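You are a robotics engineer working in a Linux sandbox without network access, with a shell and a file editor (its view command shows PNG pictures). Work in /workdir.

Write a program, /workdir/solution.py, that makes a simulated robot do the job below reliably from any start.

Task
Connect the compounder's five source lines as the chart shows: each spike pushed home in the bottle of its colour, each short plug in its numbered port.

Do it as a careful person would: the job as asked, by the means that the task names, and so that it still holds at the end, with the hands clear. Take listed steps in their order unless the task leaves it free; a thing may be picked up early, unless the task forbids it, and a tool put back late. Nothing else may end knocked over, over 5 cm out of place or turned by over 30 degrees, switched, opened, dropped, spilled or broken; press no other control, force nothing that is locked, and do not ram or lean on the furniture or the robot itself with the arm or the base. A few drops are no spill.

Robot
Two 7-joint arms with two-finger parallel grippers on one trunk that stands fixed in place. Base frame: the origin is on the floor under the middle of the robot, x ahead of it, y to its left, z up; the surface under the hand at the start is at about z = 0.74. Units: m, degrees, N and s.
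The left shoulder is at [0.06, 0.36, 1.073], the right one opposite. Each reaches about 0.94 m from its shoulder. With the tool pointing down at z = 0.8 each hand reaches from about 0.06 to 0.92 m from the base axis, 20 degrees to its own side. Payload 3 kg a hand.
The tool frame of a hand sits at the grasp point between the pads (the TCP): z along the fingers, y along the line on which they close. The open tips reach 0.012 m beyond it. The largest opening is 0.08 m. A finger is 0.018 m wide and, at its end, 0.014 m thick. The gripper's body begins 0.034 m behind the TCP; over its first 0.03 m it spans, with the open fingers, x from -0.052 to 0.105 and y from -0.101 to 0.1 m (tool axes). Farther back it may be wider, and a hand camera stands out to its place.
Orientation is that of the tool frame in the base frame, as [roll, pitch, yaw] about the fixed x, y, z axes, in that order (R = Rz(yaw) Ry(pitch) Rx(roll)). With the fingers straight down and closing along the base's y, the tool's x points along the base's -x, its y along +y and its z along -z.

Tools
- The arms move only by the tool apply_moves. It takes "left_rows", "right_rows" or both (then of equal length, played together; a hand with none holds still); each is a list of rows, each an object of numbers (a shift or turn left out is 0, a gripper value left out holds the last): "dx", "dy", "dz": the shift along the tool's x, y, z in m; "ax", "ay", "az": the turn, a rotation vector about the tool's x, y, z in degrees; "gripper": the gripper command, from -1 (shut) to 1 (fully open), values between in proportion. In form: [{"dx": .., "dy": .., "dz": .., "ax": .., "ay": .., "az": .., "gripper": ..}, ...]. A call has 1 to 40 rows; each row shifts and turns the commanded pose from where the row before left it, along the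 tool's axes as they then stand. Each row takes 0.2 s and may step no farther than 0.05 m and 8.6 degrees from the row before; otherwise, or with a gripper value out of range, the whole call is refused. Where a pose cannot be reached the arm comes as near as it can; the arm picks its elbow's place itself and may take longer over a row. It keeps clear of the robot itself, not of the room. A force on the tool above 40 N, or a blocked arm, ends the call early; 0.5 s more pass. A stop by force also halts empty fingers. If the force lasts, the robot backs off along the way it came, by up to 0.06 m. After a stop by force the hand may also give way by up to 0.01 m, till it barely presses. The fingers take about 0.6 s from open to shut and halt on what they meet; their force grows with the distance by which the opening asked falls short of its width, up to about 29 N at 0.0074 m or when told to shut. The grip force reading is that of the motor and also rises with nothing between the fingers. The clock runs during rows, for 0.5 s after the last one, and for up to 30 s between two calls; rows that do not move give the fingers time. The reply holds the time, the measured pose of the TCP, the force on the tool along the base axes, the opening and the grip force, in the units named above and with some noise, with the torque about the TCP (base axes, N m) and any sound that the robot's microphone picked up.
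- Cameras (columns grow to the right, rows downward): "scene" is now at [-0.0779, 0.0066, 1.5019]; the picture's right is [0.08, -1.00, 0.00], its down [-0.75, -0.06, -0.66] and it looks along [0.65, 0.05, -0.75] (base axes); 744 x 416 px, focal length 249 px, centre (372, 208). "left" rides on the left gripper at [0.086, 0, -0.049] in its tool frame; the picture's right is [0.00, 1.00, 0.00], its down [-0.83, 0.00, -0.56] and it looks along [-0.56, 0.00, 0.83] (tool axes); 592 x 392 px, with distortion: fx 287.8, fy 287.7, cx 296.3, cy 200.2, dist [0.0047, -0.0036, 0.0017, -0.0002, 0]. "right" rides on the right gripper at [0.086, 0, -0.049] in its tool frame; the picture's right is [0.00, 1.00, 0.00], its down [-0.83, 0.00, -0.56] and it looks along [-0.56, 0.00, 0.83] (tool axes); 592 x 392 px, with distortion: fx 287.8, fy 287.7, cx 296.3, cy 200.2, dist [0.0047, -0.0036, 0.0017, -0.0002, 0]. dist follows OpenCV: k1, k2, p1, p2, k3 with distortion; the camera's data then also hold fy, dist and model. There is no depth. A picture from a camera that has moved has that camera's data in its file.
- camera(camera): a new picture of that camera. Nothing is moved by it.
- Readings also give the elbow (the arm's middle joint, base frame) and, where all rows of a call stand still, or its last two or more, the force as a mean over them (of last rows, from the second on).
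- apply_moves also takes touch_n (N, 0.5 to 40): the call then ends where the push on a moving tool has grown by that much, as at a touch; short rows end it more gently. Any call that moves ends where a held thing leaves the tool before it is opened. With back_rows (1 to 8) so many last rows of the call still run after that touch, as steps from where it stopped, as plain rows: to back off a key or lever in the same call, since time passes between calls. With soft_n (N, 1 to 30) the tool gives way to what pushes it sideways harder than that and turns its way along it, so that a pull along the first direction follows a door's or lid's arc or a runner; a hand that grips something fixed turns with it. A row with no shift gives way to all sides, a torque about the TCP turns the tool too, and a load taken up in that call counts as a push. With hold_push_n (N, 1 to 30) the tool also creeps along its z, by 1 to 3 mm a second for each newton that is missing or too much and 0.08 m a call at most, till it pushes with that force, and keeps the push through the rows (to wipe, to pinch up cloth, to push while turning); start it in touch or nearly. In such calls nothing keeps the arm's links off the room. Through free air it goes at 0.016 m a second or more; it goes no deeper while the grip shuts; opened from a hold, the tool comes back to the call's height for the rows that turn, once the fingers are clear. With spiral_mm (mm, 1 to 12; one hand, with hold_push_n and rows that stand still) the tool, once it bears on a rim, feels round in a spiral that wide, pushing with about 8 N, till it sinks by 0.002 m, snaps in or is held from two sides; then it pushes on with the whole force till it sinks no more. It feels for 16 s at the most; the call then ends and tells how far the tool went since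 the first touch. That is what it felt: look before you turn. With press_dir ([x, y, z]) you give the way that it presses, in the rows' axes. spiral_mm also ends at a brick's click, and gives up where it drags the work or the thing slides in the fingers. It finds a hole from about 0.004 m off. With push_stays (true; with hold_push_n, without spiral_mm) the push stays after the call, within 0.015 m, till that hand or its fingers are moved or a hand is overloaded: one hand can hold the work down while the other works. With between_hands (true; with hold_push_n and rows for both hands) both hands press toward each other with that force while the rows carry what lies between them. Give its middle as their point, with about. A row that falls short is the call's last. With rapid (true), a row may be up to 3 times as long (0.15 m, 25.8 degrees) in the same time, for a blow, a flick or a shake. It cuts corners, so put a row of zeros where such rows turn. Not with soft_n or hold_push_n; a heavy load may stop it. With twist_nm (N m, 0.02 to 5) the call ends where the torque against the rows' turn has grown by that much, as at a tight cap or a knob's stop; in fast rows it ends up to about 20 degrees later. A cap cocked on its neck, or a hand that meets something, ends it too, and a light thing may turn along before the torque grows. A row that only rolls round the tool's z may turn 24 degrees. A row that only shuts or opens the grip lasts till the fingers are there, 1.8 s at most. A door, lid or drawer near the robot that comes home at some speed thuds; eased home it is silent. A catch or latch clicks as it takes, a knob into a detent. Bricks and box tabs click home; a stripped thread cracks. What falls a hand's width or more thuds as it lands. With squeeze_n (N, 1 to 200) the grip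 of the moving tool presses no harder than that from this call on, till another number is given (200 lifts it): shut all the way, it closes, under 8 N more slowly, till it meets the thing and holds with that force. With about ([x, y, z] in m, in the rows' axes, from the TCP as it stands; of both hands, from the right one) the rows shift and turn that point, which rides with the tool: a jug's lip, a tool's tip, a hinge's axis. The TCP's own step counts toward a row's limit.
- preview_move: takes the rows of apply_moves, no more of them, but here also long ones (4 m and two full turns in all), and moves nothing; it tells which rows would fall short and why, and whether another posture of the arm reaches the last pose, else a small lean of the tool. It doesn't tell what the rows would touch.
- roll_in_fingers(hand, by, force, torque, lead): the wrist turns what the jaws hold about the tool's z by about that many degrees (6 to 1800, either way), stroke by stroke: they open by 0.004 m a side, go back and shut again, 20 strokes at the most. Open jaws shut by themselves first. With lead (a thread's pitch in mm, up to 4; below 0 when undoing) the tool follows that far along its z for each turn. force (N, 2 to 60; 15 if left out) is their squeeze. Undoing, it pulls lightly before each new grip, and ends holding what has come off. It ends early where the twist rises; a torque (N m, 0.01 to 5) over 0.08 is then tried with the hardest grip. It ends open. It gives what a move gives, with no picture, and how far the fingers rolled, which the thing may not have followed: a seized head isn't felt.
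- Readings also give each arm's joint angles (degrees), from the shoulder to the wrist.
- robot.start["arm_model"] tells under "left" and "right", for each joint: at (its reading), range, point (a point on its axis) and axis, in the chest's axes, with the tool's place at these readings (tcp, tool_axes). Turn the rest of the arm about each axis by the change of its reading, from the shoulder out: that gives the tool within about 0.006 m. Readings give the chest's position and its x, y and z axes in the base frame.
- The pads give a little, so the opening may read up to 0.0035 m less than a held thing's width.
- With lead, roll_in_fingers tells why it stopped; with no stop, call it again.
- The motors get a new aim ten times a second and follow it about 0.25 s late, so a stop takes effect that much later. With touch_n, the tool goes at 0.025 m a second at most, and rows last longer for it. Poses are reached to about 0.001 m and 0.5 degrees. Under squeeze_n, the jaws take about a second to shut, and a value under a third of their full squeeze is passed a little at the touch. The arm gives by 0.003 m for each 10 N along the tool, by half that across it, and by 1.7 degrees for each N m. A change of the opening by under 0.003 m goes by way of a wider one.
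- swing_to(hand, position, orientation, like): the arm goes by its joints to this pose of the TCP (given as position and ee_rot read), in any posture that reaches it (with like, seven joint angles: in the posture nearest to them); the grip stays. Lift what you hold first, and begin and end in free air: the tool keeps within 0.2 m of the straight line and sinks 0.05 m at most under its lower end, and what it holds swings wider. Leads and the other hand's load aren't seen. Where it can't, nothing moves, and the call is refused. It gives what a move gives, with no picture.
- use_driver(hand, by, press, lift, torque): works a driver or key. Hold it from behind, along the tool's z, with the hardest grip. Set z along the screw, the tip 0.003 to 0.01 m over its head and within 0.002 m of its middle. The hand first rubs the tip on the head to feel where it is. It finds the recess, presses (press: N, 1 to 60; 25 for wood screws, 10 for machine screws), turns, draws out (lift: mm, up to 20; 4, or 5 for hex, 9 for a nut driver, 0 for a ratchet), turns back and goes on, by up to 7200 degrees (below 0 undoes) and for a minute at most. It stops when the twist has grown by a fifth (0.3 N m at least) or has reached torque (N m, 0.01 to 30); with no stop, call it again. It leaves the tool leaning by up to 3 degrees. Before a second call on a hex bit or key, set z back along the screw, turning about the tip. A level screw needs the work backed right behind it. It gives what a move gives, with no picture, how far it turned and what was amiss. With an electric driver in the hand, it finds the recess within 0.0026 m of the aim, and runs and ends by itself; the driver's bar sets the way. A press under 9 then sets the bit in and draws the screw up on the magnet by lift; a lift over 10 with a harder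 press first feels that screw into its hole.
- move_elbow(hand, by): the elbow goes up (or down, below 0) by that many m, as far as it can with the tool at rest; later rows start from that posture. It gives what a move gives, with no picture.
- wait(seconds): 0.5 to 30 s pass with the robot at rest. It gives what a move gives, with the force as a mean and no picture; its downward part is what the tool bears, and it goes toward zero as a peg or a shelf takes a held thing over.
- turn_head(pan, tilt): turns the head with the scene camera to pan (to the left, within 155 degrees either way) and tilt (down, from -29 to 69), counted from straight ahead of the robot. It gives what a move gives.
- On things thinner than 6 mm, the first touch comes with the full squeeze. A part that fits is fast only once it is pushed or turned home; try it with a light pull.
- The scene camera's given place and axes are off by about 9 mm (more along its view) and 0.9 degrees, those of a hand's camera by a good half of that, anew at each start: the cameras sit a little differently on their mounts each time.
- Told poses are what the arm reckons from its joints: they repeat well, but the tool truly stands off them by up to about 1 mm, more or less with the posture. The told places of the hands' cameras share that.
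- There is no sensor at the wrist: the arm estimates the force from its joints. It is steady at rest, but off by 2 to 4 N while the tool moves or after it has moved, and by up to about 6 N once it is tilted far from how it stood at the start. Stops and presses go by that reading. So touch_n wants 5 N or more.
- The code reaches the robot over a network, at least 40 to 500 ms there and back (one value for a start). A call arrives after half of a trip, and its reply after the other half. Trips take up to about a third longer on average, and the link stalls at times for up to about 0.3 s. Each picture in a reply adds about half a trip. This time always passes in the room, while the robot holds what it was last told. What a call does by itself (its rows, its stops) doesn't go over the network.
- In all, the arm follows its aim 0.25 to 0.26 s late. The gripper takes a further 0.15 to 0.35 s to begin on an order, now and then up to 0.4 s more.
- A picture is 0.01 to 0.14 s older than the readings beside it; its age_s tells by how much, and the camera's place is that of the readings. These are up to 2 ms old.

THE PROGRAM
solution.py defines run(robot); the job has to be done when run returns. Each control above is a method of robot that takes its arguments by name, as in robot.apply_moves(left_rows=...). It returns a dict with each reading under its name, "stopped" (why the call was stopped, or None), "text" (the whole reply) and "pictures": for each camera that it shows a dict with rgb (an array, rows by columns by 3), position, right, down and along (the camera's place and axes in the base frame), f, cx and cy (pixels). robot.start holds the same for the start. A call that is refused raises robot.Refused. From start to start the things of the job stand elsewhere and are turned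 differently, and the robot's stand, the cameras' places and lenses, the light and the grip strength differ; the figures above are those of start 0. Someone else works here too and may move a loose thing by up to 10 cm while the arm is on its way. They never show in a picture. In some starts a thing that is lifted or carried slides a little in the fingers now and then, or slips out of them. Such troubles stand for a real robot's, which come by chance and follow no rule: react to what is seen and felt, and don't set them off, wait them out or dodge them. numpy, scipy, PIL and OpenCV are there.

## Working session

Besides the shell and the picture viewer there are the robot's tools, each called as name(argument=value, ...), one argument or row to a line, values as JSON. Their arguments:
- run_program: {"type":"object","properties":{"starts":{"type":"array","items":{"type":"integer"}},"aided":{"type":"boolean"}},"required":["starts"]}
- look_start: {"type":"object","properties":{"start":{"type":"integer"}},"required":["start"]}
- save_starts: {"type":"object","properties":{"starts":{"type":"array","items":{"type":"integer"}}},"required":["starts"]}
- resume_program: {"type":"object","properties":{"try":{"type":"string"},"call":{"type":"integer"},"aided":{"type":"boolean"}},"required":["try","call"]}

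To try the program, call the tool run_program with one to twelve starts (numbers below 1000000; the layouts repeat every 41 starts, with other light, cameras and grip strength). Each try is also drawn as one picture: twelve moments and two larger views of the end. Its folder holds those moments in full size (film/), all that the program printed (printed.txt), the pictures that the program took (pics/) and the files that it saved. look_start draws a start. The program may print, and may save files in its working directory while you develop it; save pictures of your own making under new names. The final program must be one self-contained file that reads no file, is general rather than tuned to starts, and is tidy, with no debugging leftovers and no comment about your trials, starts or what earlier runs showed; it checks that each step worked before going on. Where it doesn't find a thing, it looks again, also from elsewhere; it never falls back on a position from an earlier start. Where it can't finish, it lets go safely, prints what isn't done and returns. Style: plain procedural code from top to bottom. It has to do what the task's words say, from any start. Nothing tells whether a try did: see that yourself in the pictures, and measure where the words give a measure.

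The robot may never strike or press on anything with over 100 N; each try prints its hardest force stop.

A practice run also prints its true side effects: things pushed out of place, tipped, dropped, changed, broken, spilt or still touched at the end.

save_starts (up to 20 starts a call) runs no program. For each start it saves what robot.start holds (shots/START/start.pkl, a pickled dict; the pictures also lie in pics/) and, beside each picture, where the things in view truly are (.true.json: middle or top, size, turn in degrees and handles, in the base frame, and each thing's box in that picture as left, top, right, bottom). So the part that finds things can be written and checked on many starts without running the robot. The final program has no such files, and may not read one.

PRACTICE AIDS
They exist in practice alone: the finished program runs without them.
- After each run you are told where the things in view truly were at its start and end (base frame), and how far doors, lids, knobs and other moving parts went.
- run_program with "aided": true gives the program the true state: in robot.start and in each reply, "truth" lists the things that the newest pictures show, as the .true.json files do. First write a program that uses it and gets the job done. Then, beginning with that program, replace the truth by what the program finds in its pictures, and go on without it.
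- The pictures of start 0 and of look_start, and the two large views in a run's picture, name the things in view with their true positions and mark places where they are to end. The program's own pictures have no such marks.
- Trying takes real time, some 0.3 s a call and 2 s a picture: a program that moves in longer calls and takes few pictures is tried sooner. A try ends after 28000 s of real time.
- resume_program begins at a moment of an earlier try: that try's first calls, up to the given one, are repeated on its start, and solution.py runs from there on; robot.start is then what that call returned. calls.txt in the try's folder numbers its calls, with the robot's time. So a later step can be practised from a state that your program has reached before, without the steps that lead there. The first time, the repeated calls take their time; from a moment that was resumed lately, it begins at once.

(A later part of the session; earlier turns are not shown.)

run_program(
  starts=[0,1,2,4,5,6,9,10,16,17,18,19],
  aided=true,
)

```text
start 0: the program ran to its end; ended at 63 s after 37 calls; force stops 0; side effects: none; picture: runs/017_start0/film.png
truly, at the start (base frame, m): red source line middle [0.536, -0.242, 0.743]; red line spike middle [0.664, -0.271, 0.747], turned -113.0 degrees; red line plug middle [0.645, -0.311, 0.746], turned -113.0 degrees; yellow source line middle [0.496, 0.404, 0.743]; yellow line spike middle [0.624, 0.374, 0.747], turned -113.0 degrees; yellow line plug middle [0.605, 0.335, 0.746], turned -113.0 degrees; blue source line middle [0.648, -0.331, 0.743]; blue line spike middle [0.78, -0.323, 0.747], turned -118.0 degrees; blue line plug middle [0.757, -0.361, 0.746], turned -118.0 degrees; green source line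 middle [0.635, -0.211, 0.743]; green line spike middle [0.745, -0.178, 0.747], turned -61.0 degrees; green line plug middle [0.764, -0.218, 0.746], turned -61.0 degrees; purple source line middle [0.614, 0.255, 0.743]; purple line spike middle [0.742, 0.286, 0.747], turned -86.0 degrees; purple line plug middle [0.743, 0.242, 0.746], turned -86.0 degrees; potassium bottle middle [0.688, 0.152, 0.814], turned -80.0 degrees
truly, at the end (base frame, m): red source line middle [0.536, -0.242, 0.743]; red line spike middle [0.664, -0.271, 0.747], turned -113.0 degrees; red line plug middle [0.645, -0.311, 0.746], turned -113.0 degrees; yellow source line middle [0.496, 0.404, 0.743]; yellow line spike middle [0.624, 0.374, 0.747], turned -113.0 degrees; yellow line plug middle [0.605, 0.335, 0.746], turned -113.0 degrees; blue source line middle [0.648, -0.331, 0.743]; green source line middle [0.635, -0.211, 0.743]; green line spike middle [0.745, -0.178, 0.747], turned -61.0 degrees; purple source line middle [0.614, 0.255, 0.743]; phosphate bottle middle [0.729, -0.072, 0.814], turned -80.0 degrees; nutrition compounder middle [0.665, 0.032, 0.771], turned -80.0 degrees; magnesium bottle middle [0.719, -0.016, 0.814], turned -80.0 degrees; yellow vial adapter middle [0.6, 0.585, 0.754], turned 90.0 degrees

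start 1: the program ran to its end; ended at 58 s after 35 calls; force stops 0; side effects: none; picture: runs/017_start1/film.png
truly, at the start (base frame, m): red source line middle [0.511, -0.294, 0.743]; red line spike middle [0.642, -0.31, 0.747], turned -107.0 degrees; red line plug middle [0.627, -0.351, 0.746], turned -107.0 degrees; yellow source line middle [0.668, 0.277, 0.743]; yellow line spike middle [0.796, 0.305, 0.747], turned -88.0 degrees; yellow line plug middle [0.795, 0.261, 0.746], turned -88.0 degrees; blue source line middle [0.697, -0.281, 0.743]; blue line spike middle [0.814, -0.335, 0.747], turned -125.0 degrees; blue line plug middle [0.79, -0.371, 0.746], turned -125.0 degrees; green source line middle [0.624, -0.199, 0.744]; green line spike middle [0.755, -0.22, 0.747], turned -109.0 degrees; green line plug middle [0.735, -0.26, 0.747], turned -108.0 degrees; purple source line middle [0.523, 0.17, 0.743]; purple line spike middle [0.652, 0.196, 0.747], turned -89.0 degrees; purple line plug middle [0.65, 0.152, 0.746], turned -89.0 degrees; potassium bottle middle [0.722, 0.088, 0.814], turned -92.0 degrees
truly, at the end (base frame, m): red source line middle [0.511, -0.294, 0.743]; red line spike middle [0.642, -0.31, 0.747], turned -107.0 degrees; red line plug middle [0.627, -0.351, 0.746], turned -107.0 degrees; yellow source line middle [0.668, 0.277, 0.743]; yellow line spike middle [0.796, 0.305, 0.747], turned -88.0 degrees; yellow line plug middle [0.795, 0.261, 0.746], turned -88.0 degrees; blue source line middle [0.697, -0.281, 0.743]; green source line middle [0.624, -0.199, 0.744]; green line spike middle [0.755, -0.22, 0.747], turned -109.0 degrees; green line plug middle [0.735, -0.26, 0.747], turned -108.0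 degrees; purple source line middle [0.523, 0.17, 0.743]; purple line spike middle [0.652, 0.196, 0.747], turned -89.0 degrees; purple line plug middle [0.65, 0.152, 0.746], turned -89.0 degrees; phosphate bottle middle [0.716, -0.139, 0.814], turned -92.0 degrees; magnesium bottle middle [0.718, -0.083, 0.814], turned -92.0 degrees; nutrition compounder middle [0.675, -0.024, 0.771], turned -92.0 degrees

start 2: the program ran to its end; ended at 61 s after 36 calls; force stops 0; side effects: none; picture: runs/017_start2/film.png
truly, at the start (base frame, m): red source line middle [0.776, -0.177, 0.743]; red line spike middle [0.906, -0.156, 0.747], turned -91.0 degrees; red line plug middle [0.903, -0.2, 0.746], turned -91.0 degrees; yellow source line middle [0.63, 0.45, 0.744]; yellow line spike middle [0.756, 0.493, 0.747], turned -79.0 degrees; yellow line plug middle [0.755, 0.46, 0.746], turned -76.0 degrees; blue source line middle [0.736, -0.353, 0.743]; blue line spike middle [0.844, -0.279, 0.747], turned -65.0 degrees; blue line plug middle [0.86, -0.32, 0.746], turned -65.0 degrees; green source line middle [0.626, -0.128, 0.743]; green line spike middle [0.745, -0.071, 0.747], turned -74.0 degrees; green line plug middle [0.754, -0.114, 0.746], turned -74.0 degrees; purple source line middle [0.671, 0.385, 0.744]; purple line spike middle [0.799, 0.372, 0.747], turned -105.0 degrees; purple line plug middle [0.789, 0.329, 0.746], turned -105.0 degrees; potassium bottle middle [0.776, 0.247, 0.814], turned -88.0 degrees
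truly, at the end (base frame, m): red source line middle [0.776, -0.177, 0.743]; yellow source line middle [0.63, 0.45, 0.744]; yellow line spike middle [0.756, 0.493, 0.747], turned -79.0 degrees; blue source line middle [0.736, -0.353, 0.743]; green source line middle [0.626, -0.128, 0.743]; purple source line middle [0.671, 0.385, 0.744]; purple line spike middle [0.799, 0.372, 0.747], turned -105.0 degrees

start 4: the program ran to its end; ended at 50 s after 35 calls; force stops 0; side effects: none; picture: runs/017_start4/film.png
truly, at the start (base frame, m): red source line middle [0.746, -0.236, 0.744]; red line spike middle [0.876, -0.206, 0.747], turned -107.0 degrees; red line plug middle [0.861, -0.248, 0.746], turned -107.0 degrees; yellow source line middle [0.606, 0.399, 0.743]; yellow line spike middle [0.735, 0.374, 0.747], turned -111.0 degrees; yellow line plug middle [0.717, 0.334, 0.746], turned -111.0 degrees; blue source line middle [0.707, -0.301, 0.743]; blue line spike middle [0.833, -0.337, 0.747], turned -116.0 degrees; blue line plug middle [0.811, -0.376, 0.746], turned -116.0 degrees; green source line middle [0.608, -0.192, 0.743]; green line spike middle [0.738, -0.175, 0.747], turned -93.0 degrees; green line plug middle [0.734, -0.219, 0.746], turned -93.0 degrees; purple source line middle [0.505, 0.251, 0.743]; purple line spike middle [0.635, 0.271, 0.747], turned -91.0 degrees; purple line plug middle [0.631, 0.227, 0.746], turned -91.0 degrees; potassium bottle middle [0.69, 0.154, 0.814], turned -74.0 degrees
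truly, at the end (base frame, m): red source line middle [0.746, -0.236, 0.744]; red line spike middle [0.876, -0.206, 0.747], turned -107.0 degrees; yellow source line middle [0.606, 0.399, 0.743]; yellow line spike middle [0.735, 0.374, 0.747], turned -111.0 degrees; blue source line middle [0.707, -0.301, 0.743]; green source line middle [0.608, -0.192, 0.743]; green line spike middle [0.738, -0.175, 0.747], turned -93.0 degrees; purple source line middle [0.505, 0.251, 0.743]; purple line spike middle [0.635, 0.271, 0.747], turned -91.0 degrees; purple line plug middle [0.631, 0.227, 0.746], turned -91.0 degrees; yellow vial adapter middle [0.6, 0.585, 0.754], turned 90.0 degrees

start 5: the program ran to its end; ended at 56 s after 35 calls; force stops 0; side effects: none; picture: runs/017_start5/film.png
truly, at the start (base frame, m): red source line middle [0.524, -0.431, 0.743]; red line spike middle [0.629, -0.353, 0.747], turned -63.0 degrees; red line plug middle [0.647, -0.394, 0.746], turned -63.0 degrees; yellow source line middle [0.535, 0.192, 0.743]; yellow line spike middle [0.629, 0.284, 0.747], turned -56.0 degrees; yellow line plug middle [0.652, 0.246, 0.746], turned -56.0 degrees; blue source line middle [0.649, -0.454, 0.743]; blue line spike middle [0.761, -0.385, 0.747], turned -68.0 degrees; blue line plug middle [0.775, -0.427, 0.746], turned -68.0 degrees; green source line middle [0.598, -0.288, 0.743]; green line spike middle [0.727, -0.268, 0.747], turned -91.0 degrees; green line plug middle [0.724, -0.312, 0.746], turned -91.0 degrees; purple source line middle [0.596, 0.121, 0.743]; purple line spike middle [0.71, 0.185, 0.747], turned -70.0 degrees; purple line plug middle [0.723, 0.143, 0.746], turned -70.0 degrees; potassium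 bottle middle [0.768, 0.031, 0.814], turned -103.0 degrees
truly, at the end (base frame, m): red source line middle [0.524, -0.431, 0.743]; red line spike middle [0.629, -0.353, 0.747], turned -63.0 degrees; red line plug middle [0.647, -0.394, 0.746], turned -63.0 degrees; yellow source line middle [0.535, 0.192, 0.743]; yellow line spike middle [0.629, 0.284, 0.747], turned -56.0 degrees; yellow line plug middle [0.652, 0.246, 0.746], turned -56.0 degrees; blue source line middle [0.649, -0.454, 0.743]; blue line spike middle [0.761, -0.385, 0.747], turned -68.0 degrees; green source line middle [0.598, -0.288, 0.743]; green line spike middle [0.727, -0.268, 0.747], turned -91.0 degrees; purple source line middle [0.596, 0.121, 0.743]; purple line spike middle [0.71, 0.185, 0.747], turned -70.0 degrees; phosphate bottle middle [0.718, -0.191, 0.814], turned -103.0 degrees; magnesium bottle middle [0.731, -0.135, 0.814], turned -103.0 degrees; red vial cup middle [0.575, 0.805, 0.752], turned 90.0 degrees

start 6: the program ran to its end; ended at 60 s after 36 calls; force stops 0; side effects: none; picture: runs/017_start6/film.png
truly, at the start (base frame, m): red source line middle [0.522, -0.324, 0.743]; red line spike middle [0.638, -0.263, 0.747], turned -72.0 degrees; red line plug middle [0.649, -0.306, 0.746], turned -72.0 degrees; yellow source line middle [0.548, 0.333, 0.744]; yellow line spike middle [0.675, 0.365, 0.747], turned -85.0 degrees; yellow line plug middle [0.676, 0.327, 0.747], turned -86.0 degrees; blue source line middle [0.7, -0.423, 0.743]; blue line spike middle [0.799, -0.337, 0.747], turned -59.0 degrees; blue line plug middle [0.82, -0.376, 0.746], turned -59.0 degrees; green source line middle [0.628, -0.2, 0.743]; green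 line spike middle [0.756, -0.175, 0.747], turned -89.0 degrees; green line plug middle [0.755, -0.219, 0.746], turned -89.0 degrees; purple source line middle [0.607, 0.296, 0.743]; purple line spike middle [0.738, 0.274, 0.747], turned -110.0 degrees; purple line plug middle [0.717, 0.236, 0.746], turned -103.0 degrees; potassium bottle middle [0.738, 0.152, 0.814], turned -82.0 degrees
truly, at the end (base frame, m): red source line middle [0.522, -0.324, 0.743]; red line spike middle [0.638, -0.263, 0.747], turned -72.0 degrees; red line plug middle [0.649, -0.306, 0.746], turned -72.0 degrees; yellow source line middle [0.548, 0.333, 0.744]; yellow line spike middle [0.675, 0.365, 0.747], turned -85.0 degrees; yellow line plug middle [0.676, 0.327, 0.747], turned -86.0 degrees; blue source line middle [0.7, -0.423, 0.743]; green source line middle [0.628, -0.2, 0.743]; green line spike middle [0.756, -0.175, 0.747], turned -89.0 degrees; purple source line middle [0.607, 0.296, 0.743]; purple line spike middle [0.738, 0.274, 0.747], turned -110.0 degrees; yellow vial adapter middle [0.6, 0.585, 0.754], turned 90.0 degrees

start 9: the program ran to its end; ended at 54 s after 37 calls; force stops 0; side effects: none; picture: runs/017_start9/film.png
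truly, at the start (base frame, m): red source line middle [0.724, -0.2, 0.743]; red line spike middle [0.85, -0.165, 0.747], turned -85.0 degrees; red line plug middle [0.852, -0.209, 0.746], turned -85.0 degrees; yellow source line middle [0.788, 0.392, 0.743]; yellow line spike middle [0.916, 0.426, 0.747], turned -84.0 degrees; blue source line middle [0.658, -0.344, 0.743]; blue line spike middle [0.744, -0.245, 0.747], turned -51.0 degrees; blue line plug middle [0.77, -0.28, 0.746], turned -51.0 degrees; green source line middle [0.574, -0.041, 0.743]; green line spike middle [0.701, -0.071, 0.747], turned -113.0 degrees; green line plug middle [0.682, -0.111, 0.746], turned -113.0 degrees; purple source line middle [0.676, 0.351, 0.744]; purple line spike middle [0.806, 0.388, 0.747], turned -82.0 degrees; purple line plug middle [0.802, 0.336, 0.746], turned -83.0 degrees; phosphate bottle middle [0.754, 0.016, 0.814], turned -95.0 degrees; magnesium bottle middle [0.759, 0.073, 0.814], turned -95.0 degrees
truly, at the end (base frame, m): red source line middle [0.724, -0.2, 0.743]; yellow source line middle [0.788, 0.392, 0.743]; yellow line spike middle [0.916, 0.426, 0.747], turned -84.0 degrees; blue source line middle [0.658, -0.344, 0.743]; blue line spike middle [0.744, -0.245, 0.747], turned -51.0 degrees; blue line plug middle [0.77, -0.28, 0.746], turned -51.0 degrees; green source line middle [0.574, -0.041, 0.743]; green line spike middle [0.701, -0.071, 0.747], turned -113.0 degrees; green line plug middle [0.682, -0.111, 0.746], turned -113.0 degrees; purple source line middle [0.676, 0.351, 0.744]; purple line spike middle [0.806, 0.388, 0.747], turned -82.0 degrees; phosphate bottle middle [0.754, 0.016, 0.814], turned -95.0 degrees

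start 10: the program ran to its end; ended at 53 s after 37 calls; force stops 0; side effects: none; picture: runs/017_start10/film.png
truly, at the start (base frame, m): red source line middle [0.52, -0.262, 0.744]; red line spike middle [0.649, -0.273, 0.747], turned -106.0 degrees; red line plug middle [0.639, -0.316, 0.746], turned -105.0 degrees; yellow source line middle [0.704, 0.325, 0.743]; yellow line spike middle [0.834, 0.333, 0.747], turned -94.0 degrees; yellow line plug middle [0.829, 0.289, 0.746], turned -94.0 degrees; blue source line middle [0.685, -0.349, 0.743]; blue line spike middle [0.788, -0.268, 0.747], turned -62.0 degrees; blue line plug middle [0.807, -0.308, 0.746], turned -62.0 degrees; green source line middle [0.598, -0.237, 0.743]; green line spike middle [0.712, -0.173, 0.747], turned -71.0 degrees; green line plug middle [0.725, -0.216, 0.746], turned -70.0 degrees; purple source line middle [0.587, 0.274, 0.743]; purple line spike middle [0.717, 0.293, 0.747], turned -91.0 degrees; purple line plug middle [0.714, 0.249, 0.746], turned -91.0 degrees; potassium bottle middle [0.689, 0.14, 0.814], turned -96.0 degrees
truly, at the end (base frame, m): red source line middle [0.52, -0.262, 0.744]; red line spike middle [0.649, -0.273, 0.747], turned -106.0 degrees; red line plug middle [0.639, -0.316, 0.746], turned -105.0 degrees; yellow source line middle [0.704, 0.325, 0.743]; yellow line spike middle [0.834, 0.333, 0.747], turned -94.0 degrees; blue source line middle [0.685, -0.349, 0.743]; blue line spike middle [0.788, -0.268, 0.747], turned -62.0 degrees; green source line middle [0.598, -0.237, 0.743]; green line spike middle [0.712, -0.173, 0.747], turned -71.0 degrees; purple source line middle [0.587, 0.274, 0.743]; purple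 line spike middle [0.717, 0.293, 0.747], turned -91.0 degrees; purple line plug middle [0.714, 0.249, 0.746], turned -91.0 degrees; phosphate bottle middle [0.664, -0.087, 0.814], turned -96.0 degrees; magnesium bottle middle [0.67, -0.03, 0.814], turned -96.0 degrees; nutrition compounder middle [0.632, 0.031, 0.771], turned -96.0 degrees; sodium bottle middle [0.676, 0.026, 0.814], turned -96.0 degrees

start 16: the program ran to its end; ended at 48 s after 36 calls; force stops 0; side effects: none; picture: runs/017_start16/film.png
truly, at the start (base frame, m): red source line middle [0.751, -0.179, 0.743]; red line spike middle [0.881, -0.159, 0.747], turned -91.0 degrees; red line plug middle [0.878, -0.203, 0.746], turned -91.0 degrees; yellow source line middle [0.596, 0.447, 0.743]; yellow line spike middle [0.727, 0.447, 0.747], turned -100.0 degrees; yellow line plug middle [0.717, 0.404, 0.746], turned -100.0 degrees; blue source line middle [0.643, -0.252, 0.743]; blue line spike middle [0.774, -0.239, 0.747], turned -94.0 degrees; blue line plug middle [0.768, -0.283, 0.746], turned -94.0 degrees; green source line middle [0.732, -0.05, 0.743]; green line spike middle [0.863, -0.078, 0.747], turned -125.0 degrees; green line plug middle [0.836, -0.112, 0.746], turned -125.0 degrees; purple source line middle [0.609, 0.376, 0.743]; purple line spike middle [0.739, 0.358, 0.747], turned -108.0 degrees; purple line plug middle [0.723, 0.317, 0.746], turned -108.0 degrees; potassium bottle middle [0.783, 0.243, 0.814], turned -94.0 degrees
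truly, at the end (base frame, m): red source line middle [0.751, -0.179, 0.743]; yellow source line middle [0.596, 0.447, 0.743]; yellow line spike middle [0.727, 0.447, 0.747], turned -100.0 degrees; blue source line middle [0.643, -0.252, 0.743]; green source line middle [0.732, -0.05, 0.743]; purple source line middle [0.609, 0.376, 0.743]; purple line spike middle [0.739, 0.358, 0.747], turned -108.0 degrees

start 17: the program ran to its end; ended at 53 s after 36 calls; force stops 0; side effects: none; picture: runs/017_start17/film.png
truly, at the start (base frame, m): red source line middle [0.525, -0.377, 0.743]; red line spike middle [0.665, -0.364, 0.747], turned -91.0 degrees; red line plug middle [0.641, -0.403, 0.746], turned -86.0 degrees; yellow source line middle [0.539, 0.146, 0.743]; yellow line spike middle [0.661, 0.195, 0.747], turned -78.0 degrees; yellow line plug middle [0.668, 0.151, 0.746], turned -78.0 degrees; blue source line middle [0.513, -0.43, 0.744]; blue line spike middle [0.628, -0.475, 0.747], turned -123.0 degrees; blue line plug middle [0.624, -0.505, 0.746], turned -119.0 degrees; green source line middle [0.657, -0.262, 0.743]; green line spike middle [0.787, -0.282, 0.747], turned -109.0 degrees; green line plug middle [0.771, -0.323, 0.746], turned -109.0 degrees; purple source line middle [0.648, 0.105, 0.743]; purple line spike middle [0.758, 0.176, 0.747], turned -67.0 degrees; purple line plug middle [0.773, 0.135, 0.746], turned -67.0 degrees; nutrition compounder middle [0.696, -0.071, 0.771], turned -104.0 degrees
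truly, at the end (base frame, m): red source line middle [0.525, -0.377, 0.743]; red line spike middle [0.665, -0.364, 0.747], turned -91.0 degrees; red line plug middle [0.641, -0.403, 0.746], turned -86.0 degrees; yellow source line middle [0.539, 0.146, 0.743]; yellow line spike middle [0.661, 0.195, 0.747], turned -78.0 degrees; yellow line plug middle [0.668, 0.151, 0.746], turned -78.0 degrees; blue source line middle [0.513, -0.43, 0.744]; blue line spike middle [0.628, -0.475, 0.747], turned -123.0 degrees; blue line plug middle [0.624, -0.505, 0.746], turned -119.0 degrees; green source line middle [0.657, -0.262, 0.743]; green line spike middle [0.787, -0.282, 0.747], turned -109.0 degrees; purple source line middle [0.648, 0.105, 0.743]; purple line spike middle [0.758, 0.176, 0.747], turned -67.0 degrees; phosphate bottle middle [0.711, -0.192, 0.814], turned -104.0 degrees; magnesium bottle middle [0.725, -0.137, 0.814], turned -104.0 degrees; nutrition compounder middle [0.696, -0.071, 0.771], turned -104.0 degrees

start 18: the program ran to its end; ended at 51 s after 36 calls; force stops 0; side effects: none; picture: runs/017_start18/film.png
truly, at the start (base frame, m): red source line middle [0.71, -0.127, 0.743]; red line spike middle [0.812, -0.04, 0.747], turned -83.0 degrees; red line plug middle [0.815, -0.084, 0.746], turned -83.0 degrees; yellow source line middle [0.582, 0.432, 0.743]; yellow line spike middle [0.72, 0.453, 0.747], turned -88.0 degrees; yellow line plug middle [0.7, 0.41, 0.746], turned -82.0 degrees; blue source line middle [0.626, -0.254, 0.743]; blue line spike middle [0.757, -0.248, 0.747], turned -97.0 degrees; blue line plug middle [0.749, -0.291, 0.746], turned -97.0 degrees; green source line middle [0.603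, -0.159, 0.743]; green line spike middle [0.715, -0.091, 0.747], turned -68.0 degrees; green line plug middle [0.729, -0.132, 0.746], turned -68.0 degrees; purple source line middle [0.639, 0.34, 0.743]; purple line spike middle [0.769, 0.367, 0.747], turned -83.0 degrees; purple line plug middle [0.766, 0.322, 0.746], turned -88.0 degrees; potassium bottle middle [0.725, 0.233, 0.814], turned -100.0 degrees
truly, at the end (base frame, m): red source line middle [0.71, -0.127, 0.743]; yellow source line middle [0.582, 0.432, 0.743]; yellow line spike middle [0.72, 0.453, 0.747], turned -88.0 degrees; yellow line plug middle [0.7, 0.41, 0.746], turned -82.0 degrees; blue source line middle [0.626, -0.254, 0.743]; green source line middle [0.603, -0.159, 0.743]; green line spike middle [0.715, -0.091, 0.747], turned -68.0 degrees; green line plug middle [0.729, -0.132, 0.746], turned -68.0 degrees; purple source line middle [0.639, 0.34, 0.743]; purple line spike middle [0.769, 0.367, 0.747], turned -83.0 degrees; phosphate bottle middle [0.685, 0.008, 0.814], turned -100.0 degrees; magnesium bottle middle [0.695, 0.065, 0.814], turned -100.0 degrees; nutrition compounder middle [0.661, 0.128, 0.771], turned -100.0 degrees; sodium bottle middle [0.705, 0.121, 0.814], turned -100.0 degrees; yellow vial adapter middle [0.6, 0.685, 0.754], turned 90.0 degrees; green vial adapter middle [0.6, 0.623, 0.754], turned 90.0 degrees

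start 19: the program ran to its end; ended at 53 s after 36 calls; force stops 0; side effects: none; picture: runs/017_start19/film.png
truly, at the start (base frame, m): red source line middle [0.725, -0.343, 0.744]; red line spike middle [0.855, -0.321, 0.747], turned -89.0 degrees; red line plug middle [0.851, -0.368, 0.746], turned -92.0 degrees; yellow source line middle [0.704, 0.241, 0.748]; yellow line spike middle [0.82, 0.303, 0.747], turned -78.0 degrees; yellow line plug middle [0.826, 0.26, 0.746], turned -78.0 degrees; blue source line middle [0.627, -0.375, 0.745]; blue line spike middle [0.739, -0.416, 0.749], turned -136.0 degrees; blue line plug middle [0.716, -0.465, 0.748], turned 44.0 degrees; green source line middle [0.664, -0.231, 0.743]; green line spike middle [0.795, -0.219, 0.747], turned -95.0 degrees; green line plug middle [0.789, -0.262, 0.746], turned -95.0 degrees; purple source line middle [0.619, 0.253, 0.743]; purple line spike middle [0.75, 0.236, 0.747], turned -107.0 degrees; purple line plug middle [0.734, 0.194, 0.746], turned -107.0 degrees; potassium bottle middle [0.767, 0.097, 0.814], turned -95.0 degrees
truly, at the end (base frame, m): red source line middle [0.725, -0.343, 0.744]; yellow source line middle [0.704, 0.241, 0.748]; yellow line spike middle [0.82, 0.303, 0.747], turned -78.0 degrees; blue source line middle [0.627, -0.375, 0.745]; blue line spike middle [0.739, -0.416, 0.749], turned -136.0 degrees; green source line middle [0.664, -0.231, 0.743]; green line spike middle [0.795, -0.219, 0.747], turned -95.0 degrees; purple source line middle [0.619, 0.253, 0.743]; purple line spike middle [0.75, 0.236, 0.747], turned -107.0 degrees; phosphate bottle middle [0.747, -0.13, 0.814], turned -95.0 degrees
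```

```bash
cd /workdir && ls && wc -l src/*.py dev/*.py && cat src/a_base.py src/b_arm.py
```

```text
dev
pics
runs
shots
solution.py
src
start0
v
   87 src/a_base.py
  184 src/b_arm.py
  213 src/c_unit.py
   11 src/z_main.py
   13 dev/dbg.py
   22 dev/e1.py
   13 dev/e10.py
   12 dev/e11.py
   12 dev/e12.py
   26 dev/e2.py
   22 dev/e3.py
   17 dev/e4.py
   12 dev/e5.py
   29 dev/e6.py
   15 dev/e7.py
   18 dev/e8.py
   11 dev/e9.py
   15 dev/env.py
   25 dev/geo.py
   34 dev/geo2.py
   13 dev/geo3.py
   36 dev/kin.py
   36 dev/kin2.py
   63 dev/lib0.py
   70 dev/lib1.py
   46 dev/lib2.py
   11 dev/mont.py
   14 dev/t1.py
   20 dev/vw.py
 1100 total
"""Connect the compounder's five source lines as its chart shows.

The program finds the compounder, reads the chart and the bottle caps, and
calibrates both hand cameras on the ports. It seats all plugs first, laying
each spike end out on the free table, and then seats the spikes.
"""
import warnings

import cv2
import numpy as np
from scipy import ndimage
from scipy.optimize import least_squares, minimize
from scipy.sparse.csgraph import dijkstra, minimum_spanning_tree
from scipy.spatial import cKDTree
from scipy.spatial.distance import cdist
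from scipy.spatial.transform import Rotation

HANDS = ("left", "right")
SIDE = {"left": 1, "right": -1}
UP = np.array([0.0, 0.0, 1.0])
TABLE = 0.74
FINGERTIP = 0.012           # how far the tips reach beyond the TCP
TRAVEL_Z = 1.06             # a hand at this height clears everything on the table

# The compounder, measured from the middle of its front face.
PITCH = 0.057
PORT_Z = TABLE + 0.031
HOUSING_Z = TABLE + 0.062
CAP_Z = TABLE + 0.126
BOTTLE_DEPTH = 0.124
UNIT_DEPTH = 0.16
UNIT_HALF_WIDTH = 0.15
SLOTS = np.arange(2, -3, -1) * PITCH        # ports and bottles, from left to right

# The lines. A connector's place is the middle of its coloured body.
CABLE = 0.42
BODY = 0.027
AXIS_Z = {"plug": TABLE + 0.0065, "spike": TABLE + 0.0075}
HUES = {"red": 30.0, "yellow": 75.0, "green": 162.0, "blue": 247.0, "purple": 310.0}

state = {}


class Setback(Exception):
    """A step did not work out; the caller tidies up and tries again."""


# ---------------------------------------------------------------- geometry

def toward(yaw):
    """Level unit vector(s) for heading(s) in degrees."""
    angle = np.radians(yaw)
    return np.stack([np.cos(angle), np.sin(angle), np.zeros_like(angle)], -1)


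def bearing(vector):
    return np.degrees(np.arctan2(vector[..., 1], vector[..., 0]))


def at_height(point, z):
    return np.array([point[0], point[1], z])


def tool(yaw, tilt=0.0):
    """Tool axes with the fingers down, leaning by tilt toward yaw, and the camera trailing."""
    angles = np.stack(np.broadcast_arrays(yaw, 180.0 - np.asarray(tilt)), -1)
    return Rotation.from_euler("ZY", angles, degrees=True).as_matrix()


def level_tool(yaw):
    """Tool axes with the fingers level toward yaw and the camera on top."""
    return tool(yaw + 180.0, -90.0)


def on_unit(depth, side, z, unit=None):
    """Point(s) so far behind the compounder's face and to the left of its middle."""
    x, y, yaw = state["unit"] if unit is None else unit
    cos, sin = np.cos(np.radians(yaw)), np.sin(np.radians(yaw))
    return np.stack(np.broadcast_arrays(x + depth * cos - side * sin, y + depth * sin + side * cos, z), -1)


def in_frame(points, origin, yaw):
    """Table points as (ahead, to the left) of an origin that faces yaw."""
    cos, sin = np.cos(np.radians(yaw)), np.sin(np.radians(yaw))
    dx, dy = points[..., 0] - origin[0], points[..., 1] - origin[1]
    return dx * cos + dy * sin, dy * cos - dx * sin


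# ---------------------------------------------------------------- arm model

def forward(hand, angles):
    """TCP, tool axes, joint points and joint axes for each row of joint angles."""
    model = state["model"][hand]
    turn = np.tile(state["chest_axes"], (len(angles), 1, 1))
    shift = np.tile(state["chest"], (len(angles), 1))
    points, axes = [], []
    for i in range(7):
        axis, point = np.array(model["axis"][i]), np.array(model["point"][i])
        points.append(turn @ point + shift)
        axes.append(turn @ axis)
        joint = Rotation.from_rotvec(np.outer(angles[:, i] - model["at"][i], axis), degrees=True).as_matrix()
        shift = shift + np.einsum("nij,nj->ni", turn, point - joint @ point)
        turn = turn @ joint
    return (turn @ np.array(model["tcp"]) + shift, turn @ np.array(model["tool_axes"]).T,
            np.stack(points, 1), np.stack(axes, 1))


def inverse(hand, position, orientation, seeds):
    """Joint angles near each seed, and their room to the joint limits (below 0: no solution)."""
    low, high = np.array(state["model"][hand]["range"]).T
    angles = np.clip(np.atleast_2d(seeds).astype(float), low, high)
    for _ in range(25):
        tcp, axes, points, joint_axes = forward(hand, angles)
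        twist = Rotation.from_matrix(orientation @ axes.transpose(0, 2, 1)).as_rotvec()
        error = np.hstack([position - tcp, 0.3 * twist])
        jacobian = np.concatenate([np.cross(joint_axes, tcp[:, None] - points), 0.3 * joint_axes], 2)
        damped = jacobian.transpose(0, 2, 1) @ jacobian + 1e-4 * np.eye(6)
        change = (jacobian @ np.linalg.solve(damped, error[..., None]))[..., 0]
        change *= np.minimum(1.0, 0.4 / (np.abs(change).max(1, keepdims=True) + 1e-9))
        angles = np.clip(angles + np.degrees(change), low, high)
    solved = (np.linalg.norm(error, axis=1) < 5e-4) & (points[:, 3, 2] > TABLE + 0.28)
    return angles, np.where(solved, np.minimum(angles - low, high - angles).min(1), -1.0)


def shoulder_bearing(hand, position):
    return bearing(np.asarray(position)[..., :2] - [0.06, 0.36 * SIDE[hand]])


def wrist_turn(hand, position, yaw):
    """Reading of the last joint, about, for a hand that points down with this heading."""
    turn = SIDE[hand] * (yaw - shoulder_bearing(hand, position))
    return (turn + 225.0) % 360.0 - 225.0


def downward_posture(hand, positions, yaws, tilt=0.0):
    """Elbow-up joint angles for downward poses, and their room to the joint limits."""
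    positions, yaws = np.atleast_2d(positions), np.atleast_1d(yaws)
    seeds = np.tile([0.0, 20.0, 0.0, 100.0, 0.0, 55.0, 0.0], (len(positions), 1))
    seeds[:, 0] = -SIDE[hand] * shoulder_bearing(hand, positions)
    seeds[:, 6] = wrist_turn(hand, positions, yaws)
    return inverse(hand, positions, tool(yaws, tilt), seeds)


def within_reach(hand, positions, yaws, tilt=0.0):
    return downward_posture(hand, positions, yaws, tilt)[1] > 10.0


# ---------------------------------------------------------------- moving

def keep(reply):
    """Note a reply's readings and sounds."""
    state["reading"] = reply
    state["sounds"] += [line for line in reply["text"].splitlines() if line.startswith("heard")]
    return reply


def heard(word, since):
    return any(word in line for line in state["sounds"][since:])


def pose(hand):
    reading = state["reading"]
    return (np.array(reading[hand + "_position"]),
            Rotation.from_euler("xyz", reading[hand + "_ee_rot"], degrees=True).as_matrix())


def opening(hand):
    return state["reading"][hand + "_opening"]


def joints(hand):
    return np.array(state["reading"][hand + "_joint angles"])


def send(hand, rows, **options):
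    return keep(state["robot"].apply_moves(**{hand + "_rows": rows}, **options))


def gripper_value(width):
    return float(np.clip(width / 0.04 - 1.0, -1.0, 1.0))


def grip(hand, width):
    send(hand, [{"gripper": gripper_value(width)}])


def follow(hand, positions, orientations, width=None, **options):
    """Go through these poses, a row each. True if nothing stopped the hand."""
    position, orientation = pose(hand)
    rows = []
    for next_position, next_orientation in zip(positions, orientations):
        shift = orientation.T @ (next_position - position)
        turn = Rotation.from_matrix(orientation.T @ next_orientation).as_rotvec(degrees=True)
        rows.append(dict(zip(("dx", "dy", "dz", "ax", "ay", "az"), map(float, (*shift, *turn)))))
        position, orientation = next_position, next_orientation
    if width is not None:
        rows[0]["gripper"] = gripper_value(width)
    return not any(send(hand, rows[i:i + 40], **options)["stopped"] for i in range(0, len(rows), 40))


def slide(hand, goal, orientation=None, step=0.02, width=None, **options):
    """Go straight to a pose by the shortest turn. True if nothing stopped the hand."""
    position, now = pose(hand)
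    turn = np.zeros(3) if orientation is None else Rotation.from_matrix(now.T @ orientation).as_rotvec()
    count = int(max(np.linalg.norm(goal - position) / step, np.degrees(np.linalg.norm(turn)) / 7.0)) + 1
    shares = np.arange(1, count + 1)[:, None] / count
    return follow(hand, position + shares * (goal - position),
                  now @ Rotation.from_rotvec(shares * turn).as_matrix(), width, **options)


def check_arrival(hand, unstopped, goal, tolerance=0.012):
    if not unstopped:
        raise Setback(f"the {hand} hand was stopped on its way")
    if np.linalg.norm(pose(hand)[0] - goal) > tolerance:
        raise Setback(f"the {hand} hand fell short of its goal")


def move(hand, goal, orientation=None, step=0.02, width=None):
    check_arrival(hand, slide(hand, goal, orientation, step, width), goal)


def fly(hand, goal, yaw, tilt=0.0, step=0.045, width=None):
    """Go straight to a downward pose, turning the way that the wrist has room for."""
    position, now = pose(hand)
    yaw_now = bearing(now[:, 1]) - 90.0
    tilt_now = np.degrees(np.arctan2(now[:, 2] @ toward(yaw_now), -now[2, 2]))
    expected = (SIDE[hand] * (wrist_turn(hand, goal, yaw) - joints(hand)[6])
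                + shoulder_bearing(hand, goal) - shoulder_bearing(hand, position))
    swing = expected + (yaw - yaw_now - expected + 180.0) % 360.0 - 180.0
    count = int(max(np.linalg.norm(goal - position) / step, np.hypot(swing, tilt - tilt_now) / 7.5)) + 1
    shares = np.arange(1, count + 1) / count
    unstopped = follow(hand, position + shares[:, None] * (goal - position),
                       tool(yaw_now + shares * swing, tilt_now + shares * (tilt - tilt_now)), width)
    check_arrival(hand, unstopped, goal)


def rise(hand, z, step=0.04):
    """Go straight up to a height, as far as the arm reaches."""
    position = pose(hand)[0]
    if position[2] < z - 0.005:
        slide(hand, at_height(position, z), step=step)


def change_posture(hand, goal, orientation, angles, stages=1):
    """Swing the arm to a pose in the given posture; more stages keep the TCP nearer the straight line."""
    start, start_angles = pose(hand)[0], joints(hand)
    for share in np.arange(1, stages + 1) / stages:
        position = start + share * (goal - start)
        like = start_angles + share * (angles - start_angles)
        axes = orientation if share == 1 else forward(hand, like[None])[1][0]
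        like = inverse(hand, position, axes, like)[0][0]
        with warnings.catch_warnings():
            warnings.simplefilter("ignore")         # a level hand is a gimbal lock of these angles
            euler = Rotation.from_matrix(axes).as_euler("xyz", degrees=True)
        reply = keep(state["robot"].swing_to(hand=hand, position=position.tolist(),
                                             orientation=euler.tolist(), like=like.tolist()))
        check_arrival(hand, not reply["stopped"], position)


def park(hand):
    """Put a hand out of the way at its own side."""
    place, yaw = np.array([0.33, 0.66 * SIDE[hand], TRAVEL_Z + 0.04]), 30.0 * SIDE[hand]
    if np.linalg.norm(pose(hand)[0] - place) > 0.02:
        rise(hand, TRAVEL_Z)
        fly(hand, place, yaw)


def make_way(hand):
    """Park the other hand so that this one can work."""
    park(HANDS[hand == "left"])
```

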